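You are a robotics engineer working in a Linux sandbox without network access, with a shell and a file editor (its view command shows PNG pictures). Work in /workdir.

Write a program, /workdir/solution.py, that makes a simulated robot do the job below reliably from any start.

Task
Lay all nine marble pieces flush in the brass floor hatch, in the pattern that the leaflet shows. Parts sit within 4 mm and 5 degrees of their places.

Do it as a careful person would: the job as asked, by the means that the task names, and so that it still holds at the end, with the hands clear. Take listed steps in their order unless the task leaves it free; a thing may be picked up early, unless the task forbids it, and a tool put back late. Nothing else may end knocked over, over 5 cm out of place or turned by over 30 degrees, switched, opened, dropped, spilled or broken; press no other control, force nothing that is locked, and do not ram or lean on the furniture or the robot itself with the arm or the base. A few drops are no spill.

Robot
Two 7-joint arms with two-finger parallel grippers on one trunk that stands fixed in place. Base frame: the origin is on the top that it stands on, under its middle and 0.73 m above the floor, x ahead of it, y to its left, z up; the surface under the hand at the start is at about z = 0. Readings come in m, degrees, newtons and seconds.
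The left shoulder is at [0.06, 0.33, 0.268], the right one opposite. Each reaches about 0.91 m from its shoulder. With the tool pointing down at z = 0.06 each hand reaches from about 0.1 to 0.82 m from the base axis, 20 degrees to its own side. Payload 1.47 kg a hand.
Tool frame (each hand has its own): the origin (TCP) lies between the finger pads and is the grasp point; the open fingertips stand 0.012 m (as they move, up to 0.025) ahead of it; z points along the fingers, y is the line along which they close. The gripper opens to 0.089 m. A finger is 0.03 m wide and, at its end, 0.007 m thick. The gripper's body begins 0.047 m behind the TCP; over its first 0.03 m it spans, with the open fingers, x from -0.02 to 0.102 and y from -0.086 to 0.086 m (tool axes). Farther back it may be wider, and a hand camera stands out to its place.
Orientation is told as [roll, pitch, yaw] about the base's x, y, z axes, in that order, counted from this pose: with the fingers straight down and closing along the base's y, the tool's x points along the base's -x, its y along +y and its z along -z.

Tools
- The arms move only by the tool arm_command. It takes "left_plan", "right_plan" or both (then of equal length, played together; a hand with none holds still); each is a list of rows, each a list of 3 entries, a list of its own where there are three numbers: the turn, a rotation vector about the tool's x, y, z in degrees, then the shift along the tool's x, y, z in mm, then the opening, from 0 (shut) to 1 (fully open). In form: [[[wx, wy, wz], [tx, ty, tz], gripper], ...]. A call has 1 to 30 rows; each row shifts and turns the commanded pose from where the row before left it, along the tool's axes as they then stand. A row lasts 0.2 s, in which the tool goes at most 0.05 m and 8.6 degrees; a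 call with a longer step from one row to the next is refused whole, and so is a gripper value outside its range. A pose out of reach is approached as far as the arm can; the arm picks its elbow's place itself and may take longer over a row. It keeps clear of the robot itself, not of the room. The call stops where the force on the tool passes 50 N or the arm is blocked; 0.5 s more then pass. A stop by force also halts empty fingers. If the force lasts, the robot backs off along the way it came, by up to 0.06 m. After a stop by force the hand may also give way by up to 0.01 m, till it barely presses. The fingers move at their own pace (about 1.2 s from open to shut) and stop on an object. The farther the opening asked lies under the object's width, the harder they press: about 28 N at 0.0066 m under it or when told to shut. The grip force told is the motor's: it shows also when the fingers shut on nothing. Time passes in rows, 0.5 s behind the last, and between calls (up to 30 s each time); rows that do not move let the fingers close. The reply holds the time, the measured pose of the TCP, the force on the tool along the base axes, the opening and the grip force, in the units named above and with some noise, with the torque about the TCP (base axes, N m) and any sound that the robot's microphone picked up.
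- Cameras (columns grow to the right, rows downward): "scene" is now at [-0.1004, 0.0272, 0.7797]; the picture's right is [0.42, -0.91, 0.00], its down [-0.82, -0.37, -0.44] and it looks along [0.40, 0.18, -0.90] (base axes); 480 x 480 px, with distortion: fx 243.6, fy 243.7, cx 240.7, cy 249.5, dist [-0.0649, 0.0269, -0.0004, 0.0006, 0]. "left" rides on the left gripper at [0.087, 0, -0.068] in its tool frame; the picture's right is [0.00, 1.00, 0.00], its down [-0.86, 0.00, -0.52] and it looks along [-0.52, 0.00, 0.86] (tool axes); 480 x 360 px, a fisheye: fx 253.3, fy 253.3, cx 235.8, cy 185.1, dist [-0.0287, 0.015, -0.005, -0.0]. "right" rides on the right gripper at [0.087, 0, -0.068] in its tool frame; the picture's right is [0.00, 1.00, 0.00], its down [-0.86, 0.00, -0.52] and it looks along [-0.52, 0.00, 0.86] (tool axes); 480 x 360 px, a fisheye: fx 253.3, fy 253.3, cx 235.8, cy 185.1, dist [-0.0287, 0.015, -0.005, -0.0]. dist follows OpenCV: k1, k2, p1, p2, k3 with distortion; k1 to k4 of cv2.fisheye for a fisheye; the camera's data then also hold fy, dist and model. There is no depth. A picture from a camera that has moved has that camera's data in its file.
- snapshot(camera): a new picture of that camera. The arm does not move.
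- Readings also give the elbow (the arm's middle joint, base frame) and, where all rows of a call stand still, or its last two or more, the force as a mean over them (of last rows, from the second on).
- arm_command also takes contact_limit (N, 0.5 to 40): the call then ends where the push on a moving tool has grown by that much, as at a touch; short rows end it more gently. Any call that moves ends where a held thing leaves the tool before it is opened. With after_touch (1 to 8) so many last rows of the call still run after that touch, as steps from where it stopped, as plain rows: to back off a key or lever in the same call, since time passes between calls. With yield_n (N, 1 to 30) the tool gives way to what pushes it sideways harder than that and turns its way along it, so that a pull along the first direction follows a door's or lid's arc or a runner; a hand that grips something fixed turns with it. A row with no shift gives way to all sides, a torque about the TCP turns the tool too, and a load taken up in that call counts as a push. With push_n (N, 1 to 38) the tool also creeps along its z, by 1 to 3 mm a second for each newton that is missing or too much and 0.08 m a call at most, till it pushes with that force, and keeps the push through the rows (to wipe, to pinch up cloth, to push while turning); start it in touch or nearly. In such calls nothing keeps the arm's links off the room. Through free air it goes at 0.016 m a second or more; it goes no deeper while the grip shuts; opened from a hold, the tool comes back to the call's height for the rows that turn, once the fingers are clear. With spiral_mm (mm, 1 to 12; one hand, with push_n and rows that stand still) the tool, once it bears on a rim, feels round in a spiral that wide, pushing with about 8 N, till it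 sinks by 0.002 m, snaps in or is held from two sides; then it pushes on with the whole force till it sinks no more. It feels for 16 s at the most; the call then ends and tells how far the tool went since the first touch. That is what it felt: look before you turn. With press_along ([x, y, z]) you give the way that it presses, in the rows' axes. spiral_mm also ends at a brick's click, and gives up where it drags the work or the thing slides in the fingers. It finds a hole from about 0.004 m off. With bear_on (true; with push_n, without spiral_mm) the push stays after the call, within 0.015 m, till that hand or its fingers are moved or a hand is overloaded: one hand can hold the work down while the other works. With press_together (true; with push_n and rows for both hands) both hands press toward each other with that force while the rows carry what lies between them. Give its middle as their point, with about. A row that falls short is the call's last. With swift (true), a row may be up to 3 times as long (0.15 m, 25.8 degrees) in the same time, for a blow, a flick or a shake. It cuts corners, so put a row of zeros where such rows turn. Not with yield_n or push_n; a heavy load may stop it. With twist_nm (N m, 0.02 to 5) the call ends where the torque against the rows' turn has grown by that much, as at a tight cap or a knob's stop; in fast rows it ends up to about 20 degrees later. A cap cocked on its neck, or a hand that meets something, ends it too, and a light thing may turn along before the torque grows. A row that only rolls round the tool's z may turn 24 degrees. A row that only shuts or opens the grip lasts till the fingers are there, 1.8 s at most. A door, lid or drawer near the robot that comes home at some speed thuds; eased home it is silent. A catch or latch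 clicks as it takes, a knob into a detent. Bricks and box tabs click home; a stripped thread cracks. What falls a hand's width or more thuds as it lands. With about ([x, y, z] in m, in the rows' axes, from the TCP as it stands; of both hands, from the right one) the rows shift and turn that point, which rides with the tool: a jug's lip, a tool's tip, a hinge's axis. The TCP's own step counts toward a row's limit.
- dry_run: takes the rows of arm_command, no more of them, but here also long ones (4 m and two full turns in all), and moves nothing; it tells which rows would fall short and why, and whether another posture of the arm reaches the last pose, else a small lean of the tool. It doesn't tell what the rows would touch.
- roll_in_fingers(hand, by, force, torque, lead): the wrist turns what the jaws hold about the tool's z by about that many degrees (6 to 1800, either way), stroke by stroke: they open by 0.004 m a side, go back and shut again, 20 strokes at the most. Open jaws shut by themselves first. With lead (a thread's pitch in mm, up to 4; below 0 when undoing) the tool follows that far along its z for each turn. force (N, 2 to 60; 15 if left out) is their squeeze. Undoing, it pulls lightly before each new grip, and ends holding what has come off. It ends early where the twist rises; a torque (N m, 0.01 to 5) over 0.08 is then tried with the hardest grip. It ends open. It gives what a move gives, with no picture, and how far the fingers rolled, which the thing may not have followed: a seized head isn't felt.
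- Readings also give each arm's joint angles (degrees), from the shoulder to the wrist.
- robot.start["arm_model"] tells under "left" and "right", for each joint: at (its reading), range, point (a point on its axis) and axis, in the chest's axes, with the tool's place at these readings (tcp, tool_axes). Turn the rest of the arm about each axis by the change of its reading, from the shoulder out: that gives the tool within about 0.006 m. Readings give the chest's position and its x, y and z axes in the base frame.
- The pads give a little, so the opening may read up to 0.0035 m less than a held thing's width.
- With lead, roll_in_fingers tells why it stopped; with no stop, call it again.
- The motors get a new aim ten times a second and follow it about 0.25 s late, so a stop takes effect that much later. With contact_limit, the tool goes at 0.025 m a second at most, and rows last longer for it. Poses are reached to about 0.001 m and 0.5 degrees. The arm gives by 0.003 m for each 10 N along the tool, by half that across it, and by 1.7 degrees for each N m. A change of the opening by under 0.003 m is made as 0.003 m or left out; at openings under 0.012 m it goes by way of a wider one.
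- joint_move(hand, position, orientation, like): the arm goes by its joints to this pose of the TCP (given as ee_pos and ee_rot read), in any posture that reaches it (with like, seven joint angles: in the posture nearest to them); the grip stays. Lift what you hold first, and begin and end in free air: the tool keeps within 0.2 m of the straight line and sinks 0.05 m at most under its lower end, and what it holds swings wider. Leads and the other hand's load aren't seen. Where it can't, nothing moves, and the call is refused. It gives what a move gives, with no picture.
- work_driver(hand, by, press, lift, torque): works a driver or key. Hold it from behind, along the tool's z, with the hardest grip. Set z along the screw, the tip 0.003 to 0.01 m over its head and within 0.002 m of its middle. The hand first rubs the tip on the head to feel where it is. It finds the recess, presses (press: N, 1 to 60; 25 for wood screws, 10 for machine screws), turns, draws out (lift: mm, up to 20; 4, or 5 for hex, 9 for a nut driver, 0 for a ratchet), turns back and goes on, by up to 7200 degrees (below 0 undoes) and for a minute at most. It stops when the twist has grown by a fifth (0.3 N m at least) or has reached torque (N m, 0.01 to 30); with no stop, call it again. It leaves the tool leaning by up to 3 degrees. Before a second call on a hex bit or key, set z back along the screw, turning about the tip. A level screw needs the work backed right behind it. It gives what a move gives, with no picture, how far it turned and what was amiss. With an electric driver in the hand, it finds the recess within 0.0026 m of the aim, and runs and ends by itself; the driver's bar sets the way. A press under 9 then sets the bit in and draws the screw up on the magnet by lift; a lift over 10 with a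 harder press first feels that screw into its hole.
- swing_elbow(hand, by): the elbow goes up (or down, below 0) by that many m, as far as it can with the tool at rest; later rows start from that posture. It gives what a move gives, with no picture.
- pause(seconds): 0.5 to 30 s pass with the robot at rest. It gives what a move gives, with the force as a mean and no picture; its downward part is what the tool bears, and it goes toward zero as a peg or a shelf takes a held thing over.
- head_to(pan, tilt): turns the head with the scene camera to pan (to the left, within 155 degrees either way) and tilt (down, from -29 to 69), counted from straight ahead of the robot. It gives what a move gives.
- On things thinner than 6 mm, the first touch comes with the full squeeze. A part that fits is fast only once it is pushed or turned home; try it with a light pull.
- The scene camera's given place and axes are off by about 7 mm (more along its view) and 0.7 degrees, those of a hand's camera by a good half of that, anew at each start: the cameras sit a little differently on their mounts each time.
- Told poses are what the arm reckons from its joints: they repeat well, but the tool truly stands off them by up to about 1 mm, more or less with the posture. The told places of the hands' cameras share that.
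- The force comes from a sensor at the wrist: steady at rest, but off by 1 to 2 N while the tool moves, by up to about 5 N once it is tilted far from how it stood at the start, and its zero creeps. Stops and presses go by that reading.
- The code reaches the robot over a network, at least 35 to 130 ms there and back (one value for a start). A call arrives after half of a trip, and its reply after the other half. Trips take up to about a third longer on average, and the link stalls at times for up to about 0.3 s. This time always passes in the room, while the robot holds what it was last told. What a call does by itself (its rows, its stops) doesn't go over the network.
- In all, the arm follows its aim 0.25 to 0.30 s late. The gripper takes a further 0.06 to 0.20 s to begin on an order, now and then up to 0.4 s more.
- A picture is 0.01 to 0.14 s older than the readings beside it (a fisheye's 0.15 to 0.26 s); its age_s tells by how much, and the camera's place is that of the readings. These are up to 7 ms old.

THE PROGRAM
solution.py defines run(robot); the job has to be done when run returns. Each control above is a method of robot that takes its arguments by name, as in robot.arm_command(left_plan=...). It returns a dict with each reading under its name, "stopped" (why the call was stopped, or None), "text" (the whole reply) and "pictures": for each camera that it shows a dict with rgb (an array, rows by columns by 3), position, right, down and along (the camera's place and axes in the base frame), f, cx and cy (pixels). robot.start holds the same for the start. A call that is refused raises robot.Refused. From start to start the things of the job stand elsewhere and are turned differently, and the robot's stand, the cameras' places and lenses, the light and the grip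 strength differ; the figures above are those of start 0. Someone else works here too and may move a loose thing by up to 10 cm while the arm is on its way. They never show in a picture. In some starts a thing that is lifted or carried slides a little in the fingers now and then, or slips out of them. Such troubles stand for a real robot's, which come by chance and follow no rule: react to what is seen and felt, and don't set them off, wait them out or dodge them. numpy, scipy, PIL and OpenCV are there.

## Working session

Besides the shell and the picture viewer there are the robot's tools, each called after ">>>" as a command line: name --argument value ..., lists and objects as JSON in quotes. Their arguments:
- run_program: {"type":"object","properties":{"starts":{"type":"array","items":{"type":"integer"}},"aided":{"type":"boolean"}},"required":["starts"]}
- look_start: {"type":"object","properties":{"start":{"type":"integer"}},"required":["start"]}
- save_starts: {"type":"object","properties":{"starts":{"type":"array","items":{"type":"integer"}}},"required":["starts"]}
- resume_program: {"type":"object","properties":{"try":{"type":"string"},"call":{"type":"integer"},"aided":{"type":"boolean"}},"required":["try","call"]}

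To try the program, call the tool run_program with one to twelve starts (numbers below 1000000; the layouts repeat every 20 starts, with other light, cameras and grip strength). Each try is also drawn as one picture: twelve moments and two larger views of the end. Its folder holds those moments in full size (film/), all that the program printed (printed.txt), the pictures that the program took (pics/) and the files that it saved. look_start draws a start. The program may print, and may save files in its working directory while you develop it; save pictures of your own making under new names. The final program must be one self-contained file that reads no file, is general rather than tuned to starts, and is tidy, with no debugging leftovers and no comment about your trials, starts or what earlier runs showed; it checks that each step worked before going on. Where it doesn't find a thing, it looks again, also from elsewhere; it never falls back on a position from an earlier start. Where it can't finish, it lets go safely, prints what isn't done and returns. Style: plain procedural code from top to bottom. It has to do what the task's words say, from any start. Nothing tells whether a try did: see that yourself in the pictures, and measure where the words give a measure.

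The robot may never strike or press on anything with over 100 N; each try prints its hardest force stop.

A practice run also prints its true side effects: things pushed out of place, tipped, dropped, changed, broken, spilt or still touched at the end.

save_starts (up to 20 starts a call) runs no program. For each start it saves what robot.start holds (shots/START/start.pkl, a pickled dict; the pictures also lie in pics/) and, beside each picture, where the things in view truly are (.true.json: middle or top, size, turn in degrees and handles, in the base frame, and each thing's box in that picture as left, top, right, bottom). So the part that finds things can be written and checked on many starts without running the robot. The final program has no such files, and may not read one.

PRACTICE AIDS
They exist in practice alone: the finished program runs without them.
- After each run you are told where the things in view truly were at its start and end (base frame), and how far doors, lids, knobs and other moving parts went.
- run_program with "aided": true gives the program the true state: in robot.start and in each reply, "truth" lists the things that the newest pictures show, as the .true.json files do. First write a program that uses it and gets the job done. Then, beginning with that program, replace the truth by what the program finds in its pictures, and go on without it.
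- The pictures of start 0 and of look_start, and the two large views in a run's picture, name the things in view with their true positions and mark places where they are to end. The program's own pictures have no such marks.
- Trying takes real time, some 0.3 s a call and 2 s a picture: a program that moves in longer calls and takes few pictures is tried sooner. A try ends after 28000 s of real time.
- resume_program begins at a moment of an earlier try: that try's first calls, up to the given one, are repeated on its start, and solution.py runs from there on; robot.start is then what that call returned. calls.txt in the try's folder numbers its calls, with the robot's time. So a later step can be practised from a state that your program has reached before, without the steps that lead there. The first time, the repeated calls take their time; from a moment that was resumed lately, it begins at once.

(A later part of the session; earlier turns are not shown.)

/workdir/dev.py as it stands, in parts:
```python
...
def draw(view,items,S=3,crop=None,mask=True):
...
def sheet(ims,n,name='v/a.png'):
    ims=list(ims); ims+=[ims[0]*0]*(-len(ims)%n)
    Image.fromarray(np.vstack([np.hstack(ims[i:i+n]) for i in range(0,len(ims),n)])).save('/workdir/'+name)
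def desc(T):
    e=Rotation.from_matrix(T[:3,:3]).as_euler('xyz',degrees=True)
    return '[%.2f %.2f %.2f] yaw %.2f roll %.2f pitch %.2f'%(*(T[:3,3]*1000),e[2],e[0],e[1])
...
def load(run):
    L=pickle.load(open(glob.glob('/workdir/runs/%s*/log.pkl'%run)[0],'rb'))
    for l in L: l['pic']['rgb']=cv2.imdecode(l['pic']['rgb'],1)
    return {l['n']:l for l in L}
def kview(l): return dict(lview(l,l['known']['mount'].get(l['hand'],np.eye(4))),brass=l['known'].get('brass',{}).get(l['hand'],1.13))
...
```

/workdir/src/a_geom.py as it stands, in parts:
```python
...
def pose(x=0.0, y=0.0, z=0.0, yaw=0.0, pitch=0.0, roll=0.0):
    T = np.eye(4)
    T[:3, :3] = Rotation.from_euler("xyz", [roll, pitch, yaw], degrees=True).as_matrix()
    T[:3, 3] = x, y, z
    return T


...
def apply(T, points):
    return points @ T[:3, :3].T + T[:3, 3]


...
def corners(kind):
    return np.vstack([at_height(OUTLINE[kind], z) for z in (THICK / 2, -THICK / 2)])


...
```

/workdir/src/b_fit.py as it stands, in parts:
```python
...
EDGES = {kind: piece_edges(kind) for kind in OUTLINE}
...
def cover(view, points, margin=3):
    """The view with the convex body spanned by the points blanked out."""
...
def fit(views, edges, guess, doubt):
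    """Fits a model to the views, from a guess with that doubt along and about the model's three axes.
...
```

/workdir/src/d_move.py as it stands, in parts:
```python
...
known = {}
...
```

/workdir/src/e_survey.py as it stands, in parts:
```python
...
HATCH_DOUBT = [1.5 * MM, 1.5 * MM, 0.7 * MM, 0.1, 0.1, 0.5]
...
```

>>> run_program --starts '[20,41,42,43,47,48,49,50,53,56,57,59]' --aided true

```text
start 20: the program ran to its end; ended at 585 s after 383 calls; force stops 0; side effects: none; picture: runs/019_start20/film.png
truly, at the start (base frame, m): floor hatch middle [0.324, 0.23, 0.011], turned -178.0 degrees; amber border strip middle [0.185, 0.489, 0.016], turned -101.0 degrees; white marble tile middle [0.172, 0.068, 0.016], turned -86.0 degrees; amber border strip middle [0.24, 0.479, 0.016], turned 79.0 degrees; black marble tile middle [0.343, -0.112, 0.015], turned 175.0 degrees; amber border strip middle [0.295, 0.469, 0.016], turned -101.0 degrees; white marble tile middle [0.357, 0.019, 0.016], turned -15.0 degrees; amber border strip middle [0.367, 0.461, 0.016], turned -88.0 degrees; black marble tile middle [0.148, -0.054, 0.014], turned 2.0 degrees; amber diamond middle [0.243, -0.012, 0.016], turned 94.0 degrees; leaflet middle [0.553, 0.169, 0.133], turned -92.0 degrees; blue parts board middle [0.255, -0.005, 0.004], turned -90.0 degrees; blue parts board middle [0.268, 0.474, 0.004], turned -101.0 degrees
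truly, at the end (base frame, m): floor hatch middle [0.324, 0.23, 0.011], turned -178.0 degrees; amber border strip middle [0.322, 0.293, 0.014], turned -178.0 degrees; white marble tile middle [0.297, 0.255, 0.014], turned 92.0 degrees; amber border strip middle [0.261, 0.228, 0.014], turned -88.0 degrees; black marble tile middle [0.299, 0.203, 0.014], turned -178.0 degrees; amber border strip middle [0.387, 0.232, 0.014], turned 92.0 degrees; white marble tile middle [0.351, 0.205, 0.014], turned -88.0 degrees; amber border strip middle [0.326, 0.167, 0.014], turned 2.0 degrees; black marble tile middle [0.348, 0.256, 0.014], turned 3.0 degrees; amber diamond middle [0.323, 0.231, 0.014], turned 137.0 degrees; blue parts board middle [0.268, 0.474, 0.004], turned -101.0 degrees; yellow napkin middle [0.237, 0.842, 0.023], its own corners [[0.224, 0.852, 0.007], [0.273, 0.777, 0.005], [0.242, 0.806, 0.046], [0.25, 0.894, 0.005]], 15% lying open; white linen tub middle [0.25, 0.845, 0.015], turned -90.0 degrees

start 41: the program ran to its end; ended at 601 s after 447 calls; force stops 0; side effects: none; picture: runs/019_start41/film.png
truly, at the start (base frame, m): floor hatch middle [0.302, 0.162, 0.011], turned 176.0 degrees; amber border strip middle [0.23, 0.367, 0.016], turned -90.0 degrees; white marble tile middle [0.222, 0.013, 0.016], turned 115.0 degrees; amber border strip middle [0.286, 0.367, 0.016], turned 90.0 degrees; black marble tile middle [0.34, -0.109, 0.016], turned 135.0 degrees; amber border strip middle [0.342, 0.366, 0.016], turned -90.0 degrees; white marble tile middle [0.389, -0.013, 0.016], turned -71.0 degrees; amber border strip middle [0.398, 0.366, 0.016], turned -90.0 degrees; black marble tile middle [0.191, -0.139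, 0.013], turned -99.0 degrees; amber diamond middle [0.282, -0.019, 0.016], turned 169.0 degrees; leaflet middle [0.568, 0.114, 0.133], turned -87.0 degrees; blue parts board middle [0.314, 0.366, 0.004], turned -90.0 degrees; blue parts board middle [0.31, -0.044, 0.004], turned -91.0 degrees
truly, at the end (base frame, m): floor hatch middle [0.302, 0.162, 0.011], turned 176.0 degrees; amber border strip middle [0.297, 0.099, 0.014], turned -4.0 degrees; white marble tile middle [0.277, 0.189, 0.014], turned 86.0 degrees; amber border strip middle [0.239, 0.165, 0.014], turned -94.0 degrees; black marble tile middle [0.329, 0.185, 0.014], turned -5.0 degrees; amber border strip middle [0.365, 0.158, 0.014], turned 86.0 degrees; white marble tile middle [0.326, 0.134, 0.014], turned -94.0 degrees; amber border strip middle [0.306, 0.224, 0.014], turned 176.0 degrees; black marble tile middle [0.274, 0.137, 0.014], turned 176.0 degrees; amber diamond middle [0.301, 0.161, 0.014], turned -50.0 degrees; yellow napkin middle [0.287, 0.792, 0.023], its own corners [[0.274, 0.802, 0.007], [0.323, 0.727, 0.005], [0.292, 0.756, 0.046], [0.3, 0.844, 0.005]], 15% lying open; white linen tub middle [0.3, 0.795, 0.015], turned -90.0 degrees; blue parts board middle [0.314, 0.366, 0.004], turned -90.0 degrees

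start 42: the program ran to its end; ended at 569 s after 412 calls; force stops 0; side effects: none; picture: runs/019_start42/film.png
truly, at the start (base frame, m): floor hatch middle [0.333, 0.165, 0.011], turned -99.0 degrees; amber border strip middle [0.231, 0.38, 0.016], turned -90.0 degrees; white marble tile middle [0.271, 0.025, 0.016], turned 104.0 degrees; amber border strip middle [0.286, 0.411, 0.016], turned 91.0 degrees; black marble tile middle [0.283, -0.135, 0.016], turned 161.0 degrees; amber border strip middle [0.343, 0.38, 0.016], turned -90.0 degrees; white marble tile middle [0.381, -0.012, 0.016], turned 150.0 degrees; amber border strip middle [0.399, 0.38, 0.016], turned -90.0 degrees; black marble tile middle [0.125, -0.147, 0.008], turned -74.0 degrees; amber diamond middle [0.305, -0.055, 0.016], turned -90.0 degrees; leaflet middle [0.573, 0.221, 0.133], turned -84.0 degrees; blue parts board middle [0.315, 0.38, 0.004], turned -90.0 degrees; blue parts board middle [0.305, -0.055, 0.004], turned -90.0 degrees
truly, at the end (base frame, m): floor hatch middle [0.333, 0.165, 0.011], turned -99.0 degrees; amber border strip middle [0.344, 0.227, 0.014], turned 171.0 degrees; white marble tile middle [0.311, 0.195, 0.014], turned 81.0 degrees; amber border strip middle [0.271, 0.175, 0.014], turned -99.0 degrees; black marble tile middle [0.303, 0.143, 0.014], turned 171.0 degrees; amber border strip middle [0.396, 0.155, 0.014], turned 81.0 degrees; white marble tile middle [0.355, 0.135, 0.014], turned -99.0 degrees; amber border strip middle [0.323, 0.103, 0.014], turned -9.0 degrees; black marble tile middle [0.362, 0.186, 0.014], turned -9.0 degrees; amber diamond middle [0.333, 0.164, 0.014], turned 127.0 degrees; yellow napkin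 middle [0.287, 0.792, 0.023], its own corners [[0.274, 0.802, 0.007], [0.323, 0.727, 0.005], [0.292, 0.756, 0.046], [0.3, 0.844, 0.005]], 15% lying open; blue parts board middle [0.315, 0.38, 0.004], turned -90.0 degrees; white linen tub middle [0.3, 0.795, 0.015], turned -90.0 degrees

start 43: the program ran to its end; ended at 865 s after 623 calls; force stops 0; side effects: none; picture: runs/019_start43/film.png
truly, at the start (base frame, m): floor hatch middle [0.339, 0.179, 0.011], turned -86.0 degrees; amber border strip middle [0.224, 0.418, 0.016], turned -76.0 degrees; white marble tile middle [0.283, 0.041, 0.016], turned -142.0 degrees; amber border strip middle [0.287, 0.38, 0.016], turned 90.0 degrees; black marble tile middle [0.346, -0.155, 0.016], turned 17.0 degrees; amber border strip middle [0.343, 0.38, 0.016], turned -90.0 degrees; white marble tile middle [0.414, -0.005, 0.014], turned 93.0 degrees; amber border strip middle [0.399, 0.38, 0.016], turned -90.0 degrees; black marble tile middle [0.134, -0.136, 0.008], turned 49.0 degrees; amber diamond middle [0.305, -0.055, 0.016], turned -90.0 degrees; leaflet middle [0.579, 0.173, 0.133], turned -85.0 degrees; blue parts board middle [0.305, -0.055, 0.004], turned -90.0 degrees; blue parts board middle [0.315, 0.38, 0.004], turned -90.0 degrees
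truly, at the end (base frame, m): floor hatch middle [0.339, 0.179, 0.011], turned -86.0 degrees; amber border strip middle [0.345, 0.116, 0.014], turned 4.0 degrees; white marble tile middle [0.312, 0.203, 0.014], turned 94.0 degrees; amber border strip middle [0.276, 0.173, 0.014], turned -86.0 degrees; black marble tile middle [0.315, 0.151, 0.014], turned -176.0 degrees; amber border strip middle [0.402, 0.185, 0.014], turned 94.0 degrees; white marble tile middle [0.367, 0.155, 0.014], turned -86.0 degrees; amber border strip middle [0.335, 0.242, 0.014], turned -176.0 degrees; black marble tile middle [0.363, 0.207, 0.014], turned 5.0 degrees; amber diamond middle [0.34, 0.179, 0.014], turned 49.0 degrees; yellow napkin middle [0.287, 0.792, 0.023], its own corners [[0.274, 0.802, 0.007], [0.323, 0.727, 0.005], [0.292, 0.756, 0.046], [0.3, 0.844, 0.005]], 15% lying open; blue parts board middle [0.315, 0.38, 0.004], turned -90.0 degrees; white linen tub middle [0.3, 0.795, 0.015], turned -90.0 degrees

start 47: the program ran to its end; ended at 504 s after 358 calls; force stops 0; side effects: none; picture: runs/019_start47/film.png
truly, at the start (base frame, m): floor hatch middle [0.3, 0.165, 0.011], turned -90.0 degrees; amber border strip middle [0.23, 0.366, 0.016], turned -90.0 degrees; white marble tile middle [0.27, 0.031, 0.016], turned 177.0 degrees; amber border strip middle [0.286, 0.367, 0.016], turned 90.0 degrees; black marble tile middle [0.393, -0.11, 0.016], turned 141.0 degrees; amber border strip middle [0.335, 0.468, 0.015], turned 88.0 degrees; white marble tile middle [0.367, 0.027, 0.016], turned 134.0 degrees; amber border strip middle [0.398, 0.367, 0.016], turned -90.0 degrees; black marble tile middle [0.189, -0.114, 0.013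], turned -178.0 degrees; amber diamond middle [0.306, -0.053, 0.016], turned -91.0 degrees; leaflet middle [0.569, 0.115, 0.133], turned -86.0 degrees; blue parts board middle [0.314, 0.367, 0.004], turned -90.0 degrees; blue parts board middle [0.306, -0.053, 0.004], turned -91.0 degrees
truly, at the end (base frame, m): floor hatch middle [0.3, 0.165, 0.011], turned -90.0 degrees; amber border strip middle [0.3, 0.102, 0.014], turned 0.0 degrees; white marble tile middle [0.275, 0.191, 0.014], turned 90.0 degrees; amber border strip middle [0.237, 0.165, 0.014], turned -90.0 degrees; black marble tile middle [0.275, 0.139, 0.014], turned 180.0 degrees; amber border strip middle [0.363, 0.165, 0.014], turned 90.0 degrees; white marble tile middle [0.326, 0.139, 0.014], turned -90.0 degrees; amber border strip middle [0.3, 0.228, 0.014], turned 180.0 degrees; black marble tile middle [0.326, 0.19, 0.014], turned -1.0 degrees; amber diamond middle [0.301, 0.165, 0.014], turned 44.0 degrees; yellow napkin middle [0.287, 0.792, 0.023], its own corners [[0.274, 0.802, 0.007], [0.323, 0.727, 0.005], [0.292, 0.756, 0.046], [0.3, 0.844, 0.005]], 15% lying open; white linen tub middle [0.3, 0.795, 0.015], turned -90.0 degrees; blue parts board middle [0.314, 0.367, 0.004], turned -90.0 degrees

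start 48: the program ran to its end; ended at 545 s after 396 calls; force stops 0; side effects: none; picture: runs/019_start48/film.png
truly, at the start (base frame, m): floor hatch middle [0.269, 0.119, 0.011], turned 176.0 degrees; amber border strip middle [0.181, 0.33, 0.016], turned -90.0 degrees; white marble tile middle [0.209, -0.023, 0.016], turned 125.0 degrees; amber border strip middle [0.237, 0.33, 0.016], turned 90.0 degrees; black marble tile middle [0.348, -0.146, 0.016], turned -142.0 degrees; amber border strip middle [0.293, 0.33, 0.016], turned -90.0 degrees; white marble tile middle [0.361, -0.019, 0.015], turned -113.0 degrees; amber border strip middle [0.349, 0.33, 0.016], turned -90.0 degrees; black marble tile middle [0.166, -0.152, 0.016], turned -63.0 degrees; amber diamond middle [0.255, -0.105, 0.016], turned -90.0 degrees; leaflet middle [0.522, 0.165, 0.133], turned -90.0 degrees; blue parts board middle [0.255, -0.105, 0.004], turned -90.0 degrees; blue parts board middle [0.265, 0.33, 0.004], turned -90.0 degrees
truly, at the end (base frame, m): floor hatch middle [0.269, 0.119, 0.011], turned 176.0 degrees; amber border strip middle [0.265, 0.056, 0.014], turned -4.0 degrees; white marble tile middle [0.246, 0.147, 0.014], turned 86.0 degrees; amber border strip middle [0.274, 0.182, 0.014], turned 176.0 degrees; black marble tile middle [0.242, 0.095, 0.014], turned 176.0 degrees; amber border strip middle [0.207, 0.123, 0.014], turned -94.0 degrees; white marble tile middle [0.294, 0.091, 0.014], turned -94.0 degrees; amber border strip middle [0.332, 0.115, 0.014], turned 86.0 degrees; black marble tile middle [0.297, 0.142, 0.014], turned -3.0 degrees; amber diamond middle [0.27, 0.119, 0.014], turned 131.0 degrees; yellow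 napkin middle [0.237, 0.742, 0.023], its own corners [[0.224, 0.752, 0.007], [0.273, 0.677, 0.005], [0.242, 0.706, 0.046], [0.25, 0.794, 0.005]], 15% lying open; white linen tub middle [0.25, 0.745, 0.015], turned -90.0 degrees; blue parts board middle [0.265, 0.33, 0.004], turned -90.0 degrees

start 49: the program ran to its end; ended at 541 s after 383 calls; force stops 0; side effects: none; picture: runs/019_start49/film.png
truly, at the start (base frame, m): floor hatch middle [0.316, 0.126, 0.011], turned -86.0 degrees; amber border strip middle [0.214, 0.336, 0.016], turned 93.0 degrees; white marble tile middle [0.211, -0.054, 0.016], turned -19.0 degrees; amber border strip middle [0.287, 0.33, 0.016], turned 90.0 degrees; black marble tile middle [0.384, -0.149, 0.016], turned 29.0 degrees; amber border strip middle [0.343, 0.33, 0.016], turned -90.0 degrees; white marble tile middle [0.357, -0.025, 0.016], turned 17.0 degrees; amber border strip middle [0.399, 0.33, 0.016], turned -90.0 degrees; black marble tile middle [0.157, -0.168, 0.008], turned 170.0 degrees; amber diamond middle [0.289, -0.047, 0.016], turned -73.0 degrees; leaflet middle [0.552, 0.052, 0.133], turned -91.0 degrees; blue parts board middle [0.305, -0.105, 0.004], turned -90.0 degrees; blue parts board middle [0.315, 0.33, 0.004], turned -90.0 degrees
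truly, at the end (base frame, m): floor hatch middle [0.316, 0.126, 0.011], turned -86.0 degrees; amber border strip middle [0.322, 0.064, 0.014], turned 4.0 degrees; white marble tile middle [0.289, 0.15, 0.014], turned 95.0 degrees; amber border strip middle [0.253, 0.122, 0.014], turned -86.0 degrees; black marble tile middle [0.292, 0.099, 0.014], turned -176.0 degrees; amber border strip middle [0.379, 0.132, 0.014], turned 94.0 degrees; white marble tile middle [0.344, 0.103, 0.014], turned -86.0 degrees; amber border strip middle [0.312, 0.189, 0.014], turned -176.0 degrees; black marble tile middle [0.34, 0.154, 0.014], turned 3.0 degrees; amber diamond middle [0.317, 0.127, 0.014], turned 49.0 degrees; yellow napkin middle [0.287, 0.742, 0.023], its own corners [[0.274, 0.752, 0.007], [0.323, 0.677, 0.005], [0.292, 0.706, 0.046], [0.3, 0.794, 0.005]], 15% lying open; white linen tub middle [0.3, 0.745, 0.015], turned -90.0 degrees; blue parts board middle [0.315, 0.33, 0.004], turned -90.0 degrees

start 50: the program ran to its end; ended at 662 s after 487 calls; force stops 0; side effects: none; picture: runs/019_start50/film.png
truly, at the start (base frame, m): floor hatch middle [0.359, 0.173, 0.011], turned 90.0 degrees; amber border strip middle [0.222, 0.428, 0.016], turned 69.0 degrees; white marble tile middle [0.291, 0.028, 0.016], turned -150.0 degrees; amber border strip middle [0.281, 0.393, 0.016], turned 87.0 degrees; black marble tile middle [0.405, -0.114, 0.016], turned 105.0 degrees; amber border strip middle [0.361, 0.386, 0.016], turned -97.0 degrees; white marble tile middle [0.394, 0.002, 0.016], turned 71.0 degrees; amber border strip middle [0.417, 0.473, 0.016], turned 88.0 degrees; black marble tile middle [0.108, -0.171, 0.008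], turned 126.0 degrees; amber diamond middle [0.305, -0.055, 0.016], turned -90.0 degrees; leaflet middle [0.578, 0.232, 0.133], turned -86.0 degrees; blue parts board middle [0.309, 0.391, 0.004], turned -93.0 degrees; blue parts board middle [0.305, -0.055, 0.004], turned -90.0 degrees
truly, at the end (base frame, m): floor hatch middle [0.359, 0.173, 0.011], turned 90.0 degrees; amber border strip middle [0.359, 0.11, 0.014], turned 0.0 degrees; white marble tile middle [0.333, 0.2, 0.014], turned 90.0 degrees; amber border strip middle [0.296, 0.174, 0.014], turned -90.0 degrees; black marble tile middle [0.333, 0.147, 0.014], turned -180.0 degrees; amber border strip middle [0.422, 0.173, 0.014], turned 90.0 degrees; white marble tile middle [0.385, 0.148, 0.014], turned -91.0 degrees; amber border strip middle [0.36, 0.237, 0.014], turned -180.0 degrees; black marble tile middle [0.385, 0.2, 0.014], turned 0.0 degrees; amber diamond middle [0.359, 0.173, 0.014], turned 44.0 degrees; yellow napkin middle [0.287, 0.792, 0.023], its own corners [[0.274, 0.802, 0.007], [0.323, 0.727, 0.005], [0.292, 0.756, 0.046], [0.3, 0.844, 0.005]], 15% lying open; blue parts board middle [0.309, 0.391, 0.004], turned -93.0 degrees; white linen tub middle [0.3, 0.795, 0.015], turned -90.0 degrees

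start 53: the program ran to its end; ended at 573 s after 398 calls; force stops 0; side effects: none; picture: runs/019_start53/film.png
truly, at the start (base frame, m): floor hatch middle [0.331, 0.058, 0.011], turned -92.0 degrees; amber border strip middle [0.213, 0.26, 0.016], turned 54.0 degrees; white marble tile middle [0.227, -0.117, 0.016], turned -56.0 degrees; amber border strip middle [0.295, 0.292, 0.016], turned 85.0 degrees; black marble tile middle [0.365, -0.266, 0.016], turned 30.0 degrees; amber border strip middle [0.351, 0.287, 0.016], turned -95.0 degrees; white marble tile middle [0.401, -0.099, 0.016], turned -25.0 degrees; amber border strip middle [0.428, 0.333, 0.016], turned -104.0 degrees; black marble tile middle [0.217, -0.304, 0.008], turned -51.0 degrees; amber diamond middle [0.312, -0.163, 0.016], turned -98.0 degrees; leaflet middle [0.596, 0.067, 0.133], turned -91.0 degrees; blue parts board middle [0.312, -0.163, 0.004], turned -98.0 degrees; blue parts board middle [0.323, 0.289, 0.004], turned -95.0 degrees
truly, at the end (base frame, m): floor hatch middle [0.331, 0.058, 0.011], turned -92.0 degrees; amber border strip middle [0.328, -0.005, 0.014], turned -2.0 degrees; white marble tile middle [0.356, 0.031, 0.014], turned -92.0 degrees; amber border strip middle [0.268, 0.06, 0.014], turned -92.0 degrees; black marble tile middle [0.304, 0.033, 0.014], turned 178.0 degrees; amber border strip middle [0.394, 0.056, 0.014], turned 88.0 degrees; white marble tile middle [0.306, 0.085, 0.014], turned 88.0 degrees; amber border strip middle [0.334, 0.121, 0.014], turned 178.0 degrees; black marble tile middle [0.357, 0.083, 0.014], turned -2.0 degrees; amber diamond middle [0.331, 0.057, 0.014], turned -48.0 degrees; yellow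 napkin middle [0.287, 0.692, 0.023], its own corners [[0.274, 0.702, 0.007], [0.323, 0.627, 0.005], [0.292, 0.656, 0.046], [0.3, 0.744, 0.005]], 15% lying open; white linen tub middle [0.3, 0.695, 0.015], turned -90.0 degrees; blue parts board middle [0.323, 0.289, 0.004], turned -95.0 degrees

start 56: the program ran to its end; ended at 675 s after 474 calls; force stops 0; side effects: none; picture: runs/019_start56/film.png
truly, at the start (base frame, m): floor hatch middle [0.347, 0.068, 0.011], turned 173.0 degrees; amber border strip middle [0.231, 0.28, 0.016], turned -90.0 degrees; white marble tile middle [0.247, -0.106, 0.016], turned 6.0 degrees; amber border strip middle [0.287, 0.28, 0.016], turned 90.0 degrees; black marble tile middle [0.324, -0.224, 0.016], turned 48.0 degrees; amber border strip middle [0.343, 0.28, 0.016], turned -90.0 degrees; white marble tile middle [0.373, -0.118, 0.016], turned 56.0 degrees; amber border strip middle [0.399, 0.28, 0.016], turned -90.0 degrees; black marble tile middle [0.232, -0.254, 0.016], turned -8.0 degrees; amber diamond middle [0.313, -0.159, 0.016], turned -84.0 degrees; leaflet middle [0.585, 0.011, 0.133], turned -90.0 degrees; blue parts board middle [0.313, -0.159, 0.004], turned -84.0 degrees
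truly, at the end (base frame, m): floor hatch middle [0.347, 0.068, 0.011], turned 173.0 degrees; amber border strip middle [0.339, 0.005, 0.014], turned -7.0 degrees; white marble tile middle [0.325, 0.097, 0.014], turned 83.0 degrees; amber border strip middle [0.285, 0.075, 0.014], turned -97.0 degrees; black marble tile middle [0.318, 0.045, 0.014], turned 173.0 degrees; amber border strip middle [0.41, 0.059, 0.014], turned 83.0 degrees; white marble tile middle [0.37, 0.038, 0.014], turned -97.0 degrees; amber border strip middle [0.355, 0.13, 0.014], turned 173.0 degrees; black marble tile middle [0.375, 0.09, 0.014], turned -7.0 degrees; amber diamond middle [0.348, 0.069, 0.014], turned 128.0 degrees; yellow napkin middle [0.287, 0.692, 0.023], its own corners [[0.274, 0.702, 0.007], [0.323, 0.627, 0.005], [0.292, 0.656, 0.046], [0.3, 0.744, 0.005]], 15% lying open; white linen tub middle [0.3, 0.695, 0.015], turned -90.0 degrees; blue parts board middle [0.315, 0.28, 0.004], turned -90.0 degrees

start 57: the program ran to its end; ended at 523 s after 385 calls; force stops 0; side effects: none; picture: runs/019_start57/film.png
truly, at the start (base frame, m): floor hatch middle [0.324, 0.156, 0.011], turned -92.0 degrees; amber border strip middle [0.231, 0.411, 0.016], turned -98.0 degrees; white marble tile middle [0.244, -0.014, 0.016], turned 40.0 degrees; amber border strip middle [0.282, 0.358, 0.016], turned 77.0 degrees; black marble tile middle [0.403, -0.106, 0.016], turned -124.0 degrees; amber border strip middle [0.342, 0.396, 0.016], turned -98.0 degrees; white marble tile middle [0.414, 0.001, 0.015], turned -94.0 degrees; amber border strip middle [0.416, 0.367, 0.016], turned 88.0 degrees; black marble tile middle [0.25, -0.214, 0.008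], turned -131.0 degrees; amber diamond middle [0.309, -0.048, 0.016], turned -90.0 degrees; leaflet middle [0.566, 0.129, 0.133], turned -86.0 degrees; blue parts board middle [0.309, -0.048, 0.004], turned -90.0 degrees; blue parts board middle [0.315, 0.4, 0.004], turned -98.0 degrees
truly, at the end (base frame, m): floor hatch middle [0.324, 0.156, 0.011], turned -92.0 degrees; amber border strip middle [0.322, 0.093, 0.014], turned -2.0 degrees; white marble tile middle [0.299, 0.182, 0.014], turned 88.0 degrees; amber border strip middle [0.261, 0.158, 0.014], turned -92.0 degrees; black marble tile middle [0.297, 0.13, 0.014], turned 178.0 degrees; amber border strip middle [0.387, 0.154, 0.014], turned 88.0 degrees; white marble tile middle [0.349, 0.129, 0.014], turned -92.0 degrees; amber border strip middle [0.325, 0.219, 0.014], turned 178.0 degrees; black marble tile middle [0.35, 0.181, 0.014], turned -2.0 degrees; amber diamond middle [0.325, 0.155, 0.014], turned 133.0 degrees; yellow napkin middle [0.287, 0.792, 0.023], its own corners [[0.274, 0.802, 0.007], [0.323, 0.727, 0.005], [0.292, 0.756, 0.046], [0.3, 0.844, 0.005]], 15% lying open; blue parts board middle [0.315, 0.4, 0.004], turned -98.0 degrees; white linen tub middle [0.3, 0.795, 0.015], turned -90.0 degrees

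start 59: the program ran to its end; ended at 571 s after 397 calls; force stops 0; side effects: none; picture: runs/019_start59/film.png
truly, at the start (base frame, m): floor hatch middle [0.3, 0.165, 0.011], turned -90.0 degrees; amber border strip middle [0.198, 0.324, 0.015], turned 52.0 degrees; white marble tile middle [0.207, 0.029, 0.016], turned 38.0 degrees; amber border strip middle [0.287, 0.38, 0.016], turned 90.0 degrees; black marble tile middle [0.339, -0.141, 0.016], turned -72.0 degrees; amber border strip middle [0.343, 0.38, 0.016], turned -90.0 degrees; white marble tile middle [0.402, 0.006, 0.016], turned -44.0 degrees; amber border strip middle [0.399, 0.38, 0.016], turned -90.0 degrees; black marble tile middle [0.241, -0.146, 0.016], turned -113.0 degrees; amber diamond middle [0.292, 0.019, 0.016], turned -85.0 degrees; leaflet middle [0.568, 0.193, 0.133], turned -89.0 degrees; blue parts board middle [0.305, -0.055, 0.004], turned -90.0 degrees; blue parts board middle [0.315, 0.38, 0.004], turned -90.0 degrees
truly, at the end (base frame, m): floor hatch middle [0.3, 0.165, 0.011], turned -90.0 degrees; amber border strip middle [0.301, 0.102, 0.014], turned 0.0 degrees; white marble tile middle [0.274, 0.19, 0.014], turned 90.0 degrees; amber border strip middle [0.363, 0.165, 0.014], turned 90.0 degrees; black marble tile middle [0.274, 0.139, 0.014], turned -180.0 degrees; amber border strip middle [0.237, 0.166, 0.014], turned -90.0 degrees; white marble tile middle [0.326, 0.139, 0.014], turned -90.0 degrees; amber border strip middle [0.301, 0.228, 0.014], turned -180.0 degrees; black marble tile middle [0.325, 0.19, 0.014], turned 0.0 degrees; amber diamond middle [0.3, 0.166, 0.014], turned 47.0 degrees; yellow napkin middle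 [0.287, 0.792, 0.023], its own corners [[0.274, 0.802, 0.007], [0.323, 0.727, 0.005], [0.292, 0.756, 0.046], [0.3, 0.844, 0.005]], 15% lying open; blue parts board middle [0.315, 0.38, 0.004], turned -90.0 degrees; white linen tub middle [0.3, 0.795, 0.015], turned -90.0 degrees
```

```bash
cd /workdir; sed -i 's/if(n>6) next/if(n%6!=1) next/' ev; W=190 ./ev 019
```

```text
== 20
#291 best_plan ((0), (6)) -> (0, left, [5.9 -0.0 22.0|y180.0 r0.0 p-15.0], None) 
#309 set_aside (left, black, [0.8 0.0 23.0|y180.0 r0.0 p-15.1]) -> None ((black, [180.1 -99.0 16.1|y2.2 r-0.1 p-0.2]))
END calls 383 real 751 laid [1, 0, 2, 3, 5, 4, 7, 6, 8]
== 41
#159 pick (left, 4, [0.0 0.0 23.9|y0.0]) -> None 
#290 search (black) -> None 
#295 pick (left, 2, [0.0 0.0 21.9|y0.0]) -> None 
#347 search (black) -> None 
END calls 447 real 790 laid [1, 0, 2, 3, 5, 4, 7, 6, 8]
== 42
   #69 arm_command left [0.2845, 0.3836, 0.0784] w 0.0121 F [-0.2, -0.3, -0.1] the held thing left the tool; the commanded pose is now the measured one []
#75 search (strip) -> None 
   #173 dry left hand would fall short: row 16 (row 16: the arm would meet the robot's body; short by 0.009 m and 0.0 degrees; another posture of the arm reaches the last pose)
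   #339 arm_command right [0.2563, -0.2384, 0.0779] w 0.0367 F [-0.2, 0.5, -0.1] the held thing left the tool; the commanded pose is now the measured one []
#345 search (black) -> None 
END calls 412 real 754 laid [1, 0, 3, 2, 5, 4, 7, 6, 8]
== 43
#175 seat (left, strip, [343.9 119.9 48.5|y-175.7 r0.2 p-0.1]) -> False 
#185 seat (left, strip, [345.9 121.4 50.1|y-175.8 r0.8 p-6.4]) -> False 
#195 set_aside (left, strip, [1.5 1.2 26.5|y180.0 r-0.7 p-6.4]) -> None ((strip, [270.2 316.5 19.1|y4.2 r-0.1 p-0.5]))
#233 seat (left, strip, [343.0 122.9 48.7|y-175.9 r0.4 p-0.6]) -> False 
#241 seat (left, strip, [343.3 121.5 48.8|y-176.0 r0.5 p-1.1]) -> False 
#248 seat (left, strip, [345.0 121.5 49.0|y-175.9 r0.6 p-1.9]) -> False 
#255 seat (left, strip, [341.9 121.7 49.3|y-176.0 r0.7 p-3.0]) -> False 
#263 seat (left, strip, [343.6 123.1 49.2|y-176.0 r0.8 p-2.4]) -> False 
#269 seat (left, strip, [344.6 120.4 49.4|y-175.9 r0.8 p-3.0]) -> False 
#277 set_aside (left, strip, [1.8 1.5 22.9|y179.9 r-0.8 p-3.0]) -> None ((strip, [269.7 317.8 15.7|y3.8 r-0.1 p0.1]))
#294 snug (left, 2) -> False 
#315 seat (left, strip, [327.8 120.9 48.5|y-176.1 r0.1 p0.1]) -> False 
#323 seat (left, strip, [329.1 120.3 48.5|y-176.0 r0.1 p0.0]) -> False 
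#331 seat (left, strip, [330.7 120.7 48.6|y-176.1 r0.1 p-0.4]) -> False 
#339 seat (left, strip, [327.9 120.5 48.7|y-176.0 r0.1 p-0.9]) -> False 
#349 seat (left, strip, [328.0 122.8 49.0|y-176.0 r0.1 p2.0]) -> False 
#357 seat (left, strip, [328.3 118.9 48.8|y-176.1 r0.1 p1.5]) -> False 
#365 set_aside (left, strip, [15.6 1.3 23.4|y179.8 r-0.2 p1.5]) -> None ((strip, [299.9 316.6 20.9|y3.9 r0.0 p-0.1]))
#382 snug (left, 2) -> False 
#497 snug (left, 4) -> False 
#503 search (white) -> None 
END calls 623 real 1213 laid [1, 0, 2, 3, 5, 4, 7, 6, 8]
== 47
END calls 358 real 659 laid [1, 0, 2, 3, 5, 4, 7, 6, 8]
== 48
#151 best_plan ((5), (3)) -> (5, left, [-47.6 0.0 24.2|y180.0 r0.0 p45.0], None) 
   #152 dry left hand would fall short: row 3, 4 (row 3: joint 2, 4 at its end (1 is at the shoulder); short by 0.052 m and 12.0 degrees; another posture of the arm reaches the last pose)
#173 set_aside (left, strip, [16.3 0.0 50.1|y180.0 r0.0 p45.0]) -> None ((strip, [270.7 328.6 16.2|y-90.0 r0.1 p-0.3]))
#349 pick (right, 0, [0.0 0.0 23.9|y0.0]) -> None 
#355 search (diamond) -> None 
END calls 396 real 733 laid [1, 0, 2, 3, 5, 4, 7, 6, 8]
== 49
#151 best_plan ((5), (3)) -> (5, left, [-12.5 0.0 25.1|y180.0 r0.0 p30.0], None) 
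#169 set_aside (left, strip, [-0.8 0.0 28.2|y180.0 r0.0 p29.8]) -> None ((strip, [270.6 337.0 15.9|y93.5 r0.0 p-0.1]))
END calls 383 real 695 laid [1, 0, 2, 3, 5, 4, 7, 6, 8]
== 50
   #101 arm_command left [0.3603, 0.3866, 0.0583] w 0.012 F [-0.2, -0.5, 0.1] the held thing left the tool; the commanded pose is now the measured one []
#107 search (strip) -> None 
#329 search (black) -> None 
   #361 dry right hand would fall short: row 9, 10, 11 (row 9: the arm would meet the robot's body; short by 0.007 m and 12.0 degrees; no clear posture reaches the last pose from here; it do
   #372 dry right hand would fall short: row 5, 6, 7 (row 5: the arm would meet the robot's body; short by 0.009 m and 7.0 degrees; another posture of the arm reaches the last pose)
   #383 dry right hand would fall short: row 6, 7, 8 (row 6: the arm would meet the robot's body; short by 0.009 m and 14.0 degrees; another posture of the arm reaches the last pose)
#391 best_plan ((0), (6)) -> (0, right, [5.9 0.0 22.0|y0.0 r0.0 p15.0], None) 
   #394 dry right hand would fall short: row 8 (row 8: joint 3, 7 at its end (1 is at the shoulder); short by 0.005 m and 4.0 degrees; another posture of the arm reaches the last pose)
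#401 best_plan ((0), (6)) -> (0, right, [-0.0 -5.9 22.0|y90.0 r0.0 p-15.0], None) 
#421 set_aside (right, black, [-0.1 0.0 22.0|y90.0 r14.9 p0.0]) -> None ((black, [180.1 -156.4 7.9|y126.0 r0.0 p-0.1]))
END calls 487 real 845 laid [1, 0, 3, 2, 5, 4, 7, 6, 8]
== 53
#292 best_plan ((0), (6)) -> (0, right, [0.0 5.9 22.0|y-90.0 r0.0 p-15.0], None) 
   #305 arm_command right [0.2745, -0.2981, 0.0684] w 0.0371 F [-0.3, 0.1, 0.5] the held thing left the tool; the commanded pose is now the measured one []
#305 set_aside (right, black, [0.1 0.0 23.1|y-90.0 r-14.9 p0.0]) -> None ((diamond, [312.6 -163.7 14.9|y81.5]))
#311 search (black) -> None 
   #354 arm_command right [0.3187, -0.0917, 0.078] w 0.014 F [0.0, -0.1, -0.3] the held thing left the tool; the commanded pose is now the measured one []
#360 search (diamond) -> None 
END calls 398 real 760 laid [1, 0, 2, 3, 5, 4, 7, 6, 8]
== 56
   #154 dry left hand would fall short: row 10 (row 10: the arm would meet the robot's body; short by 0.01 m and 0.0 degrees; another posture of the arm reaches the last pose)
   #165 dry left hand would fall short: row 12 (row 12: the arm would meet the robot's body; short by 0.009 m and 0.0 degrees; another posture of the arm reaches the last pose)
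   #293 arm_command left [0.3234, -0.1224, 0.0782] w 0.0368 F [0.1, 0.2, 0.0] the held thing left the tool; the commanded pose is now the measured one []
#299 search (black) -> None 
   #305 dry right hand would fall short: row 9, 10 (row 9: the arm would meet the robot's body; short by 0.011 m and 12.0 degrees; another posture of the arm reaches the last pose)
   #347 dry right hand would fall short: row 9, 10 (row 9: the arm would meet the robot's body; short by 0.011 m and 11.0 degrees; another posture of the arm reaches the last pose)
   #358 dry right hand would fall short: row 6, 7 (row 6: the arm would meet the robot's body; short by 0.011 m and 12.0 degrees; another posture of the arm reaches the last pose)
   #369 dry right hand would fall short: row 7, 8 (row 7: the arm would meet the robot's body; short by 0.019 m and 19.0 degrees; another posture of the arm reaches the last pose)
#377 best_plan ((0), (6)) -> (0, right, [0.0 5.9 22.0|y90.0 r-0.0 p15.0], None) 
#397 set_aside (right, black, [0.4 0.0 23.6|y90.0 r-15.1 p0.0]) -> None ((black, [255.7 -248.3 16.1|y-8.3 r0.1 p0.0]))
   #398 dry right hand would fall short: row 4, 16, 17, 18 (row 4: joint 3, 7 at its end (1 is at the shoulder); short by 0.004 m and 7.0 degrees; another posture of the arm reaches the last
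END calls 474 real 855 laid [1, 0, 2, 3, 5, 4, 7, 6, 8]
== 57
#21 calibrate (right) -> False ({left:[0.0 0.0 0.0|y0.0], right:[-0.3 0.7 -5.4|y0.5 r-0.5 p0.6]}, [321.9 152.7 22.0|y-1.9], [473.9 118.7 0.0|y4.1])
   #138 dry left hand would fall short: row 12 (row 12: the arm would meet the robot's body; short by 0.008 m and 0.0 degrees; another posture of the arm reaches the last pose)
END calls 385 real 677 laid [1, 0, 2, 3, 5, 4, 7, 6, 8]
== 59
#150 best_plan ((5), (3)) -> (5, left, [12.5 0.0 25.1|y0.0 r0.0 p30.0], None) 
#168 set_aside (left, strip, [-1.8 0.0 28.2|y0.0 r0.0 p-30.0]) -> None ((strip, [270.1 360.3 17.0|y51.9 r0.3 p0.3]))
#245 pick (left, 0, [0.0 0.0 21.9|y90.0]) -> None 
#257 search (white) -> None 
END calls 397 real 744 laid [1, 0, 2, 3, 5, 4, 7, 6, 8]
```

```bash
cd /workdir; W=200 ./q 019 43 0 60 | grep calib; W=200 ./q 019 43 130 215 | grep -v raise_elbow
```

```text
#22 calibrate (right) -> True ({left:[0.0 0.0 0.0|y0.0], right:[1.7 1.8 3.9|y-0.0]}, [339.0 179.2 22.0|y3.9], [483.1 165.3 0.0|y3.8])
#48 calibrate (left) -> True ({left:[3.6 0.1 6.9|y-0.1 r-0.2 p-0.1], right:[1.7 1.8 3.9|y-0.0]}, [340.0 178.6 22.0|y4.3], [485.4 167.3 0.0|y3.7])
#130 pick (left, 5, [0.0 0.0 23.9|y0.0]) -> [0.2 0.0 23.9|y0.0 r0.0 p-0.1] 
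   #133 TRUTH [('strip', (0.334, 0.241, 0.044), -175.0, 1)]
#133 sight_held (view133, strip, [0.2 0.0 23.9|y0.0 r0.0 p-0.1]) -> [0.9 1.1 30.0|y-0.2 r0.1 p0.3] 
#133 follow_hatch (view133) -> True [340.6 178.2 20.2|y4.4]
   #135 TRUTH [('strip', (0.335, 0.242, 0.034), -176.0, 0)]
#135 sight_held (view135, strip, [0.9 1.1 30.0|y-0.2 r0.1 p0.3]) -> [0.4 1.4 30.4|y-0.2 r0.1 p0.2] 
#135 follow_hatch (view135) -> True [340.3 177.5 20.7|y4.3]
      w [-0.4 63.8 41.3|y-179.9 r0.2 p-0.0] [0.1, -0.1, -1.4, 0.02, 0.02, 0.0]
#137 creep (left, ([335.1 241.3 48.5|y-175.8 r0.1 p-0.2])) -> True [-1.3 64.2 26.6|y180.0 r0.2 p-0.1] w0.0245[0.5, -0.3, -1.3]
      w [-0.2 64.0 26.5|y179.8 r-0.3 p-0.2] [0.4, -1.1, -1.2, -0.03, 0.0, -0.07]
#138 seat (left, strip, [335.1 241.3 48.5|y-175.8 r0.1 p-0.2]) -> True 
#143 creep (left, ([335.7 237.8 64.2|y-175.9], [335.7 237.8 54.2|y-175.9]), 4, 0.005) -> True [0.2 60.5 32.1|y179.8 r-0.2 p0.0] w0.0000[0.1, 0.0, 0.0]
   #144 arm_command left [0.3357, 0.2381, 0.0468] w 0.0 F [-1.9, 0.6, 6.6] TOUCH
#144 creep (left, ([335.7 237.8 42.7|y-175.9]), 10) -> False [-0.0 60.8 24.8|y179.8 r0.3 p0.2] w0.0000[-1.9, 0.6, 6.6]
#145 press_home (left, 2) -> True 
#148 creep (left, ([337.8 209.9 39.2|y-175.7]), 4, 0.003) -> True [0.4 32.7 17.3|y-179.7 r0.1 p0.1] w0.0000[0.1, -0.3, 0.3]
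#149 creep (left, ([336.9 221.9 39.2|y-175.7]), 6) -> True [0.6 44.6 17.4|y179.8 r-0.3 p0.0] w0.0000[0.2, -0.1, 0.1]
#150 snug (left, 2) -> True 
#150 lay (left, strip, [0.2 0.0 23.9|y0.0 r0.0 p-0.1], 2) -> None (1, 0, 2)
#150 advance () -> None ====================
#150 best_plan ((5), (3)) -> (5, left, [0.0 0.0 23.9|y180.0], 3) 
   #153 TRUTH [('strip', (0.277, 0.174, 0.014), -86.0, 0), ('strip', (0.335, 0.242, 0.014), -176.0, 0)]
#153 sight_piece ((view153), 5) -> True ([223.8 418.6 15.1|y-76.2], 0.7656)
#155 sight_piece ((view153, view155), 5) -> True ([224.7 418.7 18.5|y-76.0], 0.7822)
#157 sight_piece ((view153, view155, view157), 5) -> True ([224.5 418.5 18.8|y-76.1], 0.7167)
#158 creep (left, ([224.5 418.5 53.9|y103.9]), 4, 0.015) -> True [-97.5 249.3 31.9|y99.4 r-0.2 p0.0] w0.0340[0.0, 0.0, 0.0]
#159 creep (left, ([224.5 418.5 39.9|y103.9])) -> True [-97.6 249.2 18.1|y99.7] w0.0340[-0.1, -0.3, -0.2]
#161 pick (left, 5, [0.0 0.0 23.9|y180.0]) -> [0.3 0.0 24.2|y180.0] 
   #167 TRUTH [('strip', (0.345, 0.116, 0.047), 5.0, 0)]
#167 sight_held (view167, strip, [0.3 0.0 24.2|y180.0]) -> [1.1 1.3 27.4|y179.9 r-0.2 p-0.1] 
#167 follow_hatch (view167) -> True [339.5 179.4 22.2|y4.9]
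   #169 TRUTH [('strip', (0.344, 0.118, 0.034), 5.0, 0)]
#169 sight_held (view169, strip, [1.1 1.3 27.4|y179.9 r-0.2 p-0.1]) -> [1.1 1.3 27.5|y179.9 r-0.2 p-0.1] 
#169 follow_hatch (view169) -> True [340.3 180.9 21.1|y4.4]
      w [-0.8 -61.4 38.5|y-179.9 r0.4 p-0.4] [0.1, -0.1, -1.2, 0.01, 0.01, 0.0]
   #171 arm_command left [0.3445, 0.1198, 0.0582] w 0.0245 F [0.3, 0.0, -1.3] TOUCH
#171 creep (left, ([343.9 119.9 48.5|y-175.7 r0.2 p-0.1])) -> False [-0.5 -61.2 36.2|y-179.9 r0.4 p-0.1] w0.0245[0.3, 0.0, -1.3]
      w [-0.4 -61.8 35.4|y179.6 r-0.1 p0.1] [0.0, 0.0, 1.9, -0.01, -0.24, 0.0]
      w [-0.4 -62.2 34.9|y-179.9 r0.1 p0.3] [-1.6, -0.9, 6.9, 0.09, -0.17, 0.03]
      w [-0.5 -62.2 31.8|y-179.9 r0.3 p0.0] [-0.1, -0.3, 5.3, 0.1, -0.23, 0.01]
      w [-0.8 -61.9 29.4|y179.7 r0.1 p-0.4] [-0.1, 0.0, 5.4, 0.13, -0.28, 0.08]
#175 seat (left, strip, [343.9 119.9 48.5|y-175.7 r0.2 p-0.1]) -> False 
   #178 TRUTH [('strip', (0.345, 0.12, 0.035), 5.0, 6), ('strip', (0.276, 0.175, 0.014), -86.0, 0)]
#178 sight_held (view178, strip, [1.1 1.3 27.5|y179.9 r-0.2 p-0.1]) -> [1.6 1.3 26.2|y-179.9 r-0.5 p-5.8] 
#178 follow_hatch (view178) -> True [340.4 181.8 20.5|y4.3]
   #180 TRUTH [('strip', (0.344, 0.12, 0.034), 5.0, 1)]
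#180 sight_held (view180, strip, [1.6 1.3 26.2|y-179.9 r-0.5 p-5.8]) -> [1.5 1.2 26.5|y180.0 r-0.7 p-6.4] 
#180 follow_hatch (view180) -> True [339.9 182.1 20.5|y4.3]
      w [1.0 -60.8 37.5|y-180.0 r0.8 p-6.4] [0.3, 0.0, -1.4, 0.0, 0.04, 0.0]
   #182 arm_command left [0.3459, 0.1217, 0.0567] w 0.0245 F [-0.3, 0.3, 0.0] TOUCH
#182 creep (left, ([345.9 121.4 50.1|y-175.8 r0.8 p-6.4])) -> False [1.5 -60.7 34.7|y-180.0 r0.8 p-6.2] w0.0245[-0.3, 0.3, 0.0]
      w [2.3 -61.3 34.2|y179.6 r0.7 p-6.4] [2.3, -1.0, 2.2, -0.04, -0.19, 0.03]
      w [2.3 -61.8 33.7|y-179.8 r0.7 p-6.1] [-0.7, -1.2, 7.8, 0.02, -0.12, 0.06]
      w [2.2 -61.7 31.1|y-180.0 r0.8 p-5.9] [0.5, -1.1, 7.3, 0.07, -0.27, 0.18]
#185 seat (left, strip, [345.9 121.4 50.1|y-175.8 r0.8 p-6.4]) -> False 
   #188 TRUTH [('strip', (0.346, 0.122, 0.035), 5.0, 2), ('strip', (0.402, 0.184, 0.014), 94.0, 0)]
#188 sight_held (view188, strip, [1.5 1.2 26.5|y180.0 r-0.7 p-6.4]) -> [1.8 1.5 26.3|y179.9 r-0.8 p-9.4] 
#188 follow_hatch (view188) -> True [339.9 181.8 20.6|y4.3]
#191 creep (left, ([270.1 318.0 48.5|y-175.9 r0.9 p-5.9]), 2.5, 0.004) -> True [-58.5 141.0 26.1|y179.8 r0.9 p-5.9] w0.0245[0.0, 0.1, -1.2]
   #192 arm_command left [0.2713, 0.3182, 0.0456] w 0.0245 F [0.2, 0.3, -1.3] TOUCH
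#192 creep (left, ([270.1 318.0 32.5|y-175.9 r0.9 p-5.9]), 2.5) -> False [-58.2 141.2 23.6|y179.8 r0.9 p-5.9] w0.0245[0.2, 0.3, -1.3]
#195 set_aside (left, strip, [1.5 1.2 26.5|y180.0 r-0.7 p-6.4]) -> None ((strip, [270.2 316.5 19.1|y4.2 r-0.1 p-0.5]))
#198 creep (left, ([315.4 179.9 39.2|y-175.7]), 4, 0.003) -> True [-23.8 -0.1 17.0|y-179.9 r-0.1 p-0.3] w0.0000[0.2, -0.2, -0.1]
#199 creep (left, ([303.5 179.1 39.2|y-175.7]), 6) -> True [-36.8 -0.2 17.0|y179.6 r0.3 p0.4] w0.0000[1.3, -0.4, -0.2]
#200 snug (left, 1) -> True 
#203 creep (left, ([364.3 183.6 39.2|y-175.7]), 4, 0.003) -> True [23.8 0.1 17.3|y-179.9 r0.2 p0.3] w0.0000[0.1, 0.0, 0.0]
#204 creep (left, ([376.3 184.5 39.2|y-175.7]), 6) -> True [35.3 -0.2 17.1|y179.6 r-0.2 p0.1] w0.0000[-2.2, -0.2, 1.0]
#205 snug (left, 0) -> True 
#208 creep (left, ([337.4 214.2 39.2|y-175.7]), 4, 0.003) -> True [0.3 32.2 18.3|y-179.9 r0.0 p-0.2] w0.0000[0.3, 0.0, 0.0]
   #209 arm_command left [0.3382, 0.2229, 0.0402] w 0.0 F [0.2, -0.9, 0.0] TOUCH
#209 creep (left, ([336.5 226.1 39.2|y-175.7]), 6) -> False [1.4 41.1 18.2|y-180.0 r0.2 p-0.1] w0.0000[0.2, -0.9, 0.0]
   #210 arm_command left [0.3373, 0.2228, 0.0397] w 0.0 F [0.2, -0.9, 0.1] TOUCH
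#210 creep (left, ([336.5 226.1 39.2|y-175.7]), 6) -> False [0.5 41.1 17.7|y179.7 r0.3 p0.0] w0.0000[0.2, -0.9, 0.1]
   #211 arm_command left [0.3373, 0.2226, 0.0396] w 0.0 F [-0.1, -0.4, 0.1] TOUCH
#211 creep (left, ([336.5 226.1 39.2|y-175.7]), 6) -> False [0.5 40.9 17.6|y179.9 r-0.1 p0.1] w0.0000[-0.1, -0.4, 0.1]
#212 snug (left, 2) -> True 
#212 lay (left, strip, [0.3 0.0 24.2|y180.0], 3) -> None (1, 0, 2)
#212 advance () -> None ====================
#212 best_plan ((5), (3)) -> (5, left, [0.0 0.0 23.9|y180.0], 3) 
   #215 TRUTH [('strip', (0.27, 0.317, 0.016), 4.0, 0)]
#215 sight_piece ((view215), 5) -> True ([270.9 318.0 16.0|y4.2], 0.9)
```

```bash
cd /workdir; cat > t21.py <<'EOF'
from dev import *
L=load('019_start43')
ims=[]
for n in (169,135):
    l=L[n]; v=kview(l); known.update(l['known'])
    t=[t for t in l['truth'] if t['name']=='amber border strip' and t['centre'][2]>0.025][0]
    v=cover(v,apply(pose(*t['centre'],t['yaw']),corners('strip')))
    T,s=fit([v],EDGES['hatch'],known['hatch'],HATCH_DOUBT); print(desc(T),s)
    ims.append(draw(v,[(EDGES['hatch'],T)],2))
    ims.append(draw(v,[(EDGES['hatch'],pose(0.339,0.179,0.022,4))],2))
sheet(ims,2)
EOF
python3 t21.py
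```

```text
[340.27 181.75 20.58] yaw 4.36 roll -0.03 pitch 0.04 0.8961451981531592
[340.33 177.32 20.56] yaw 4.36 roll -0.01 pitch -0.05 0.8454914718216674
```

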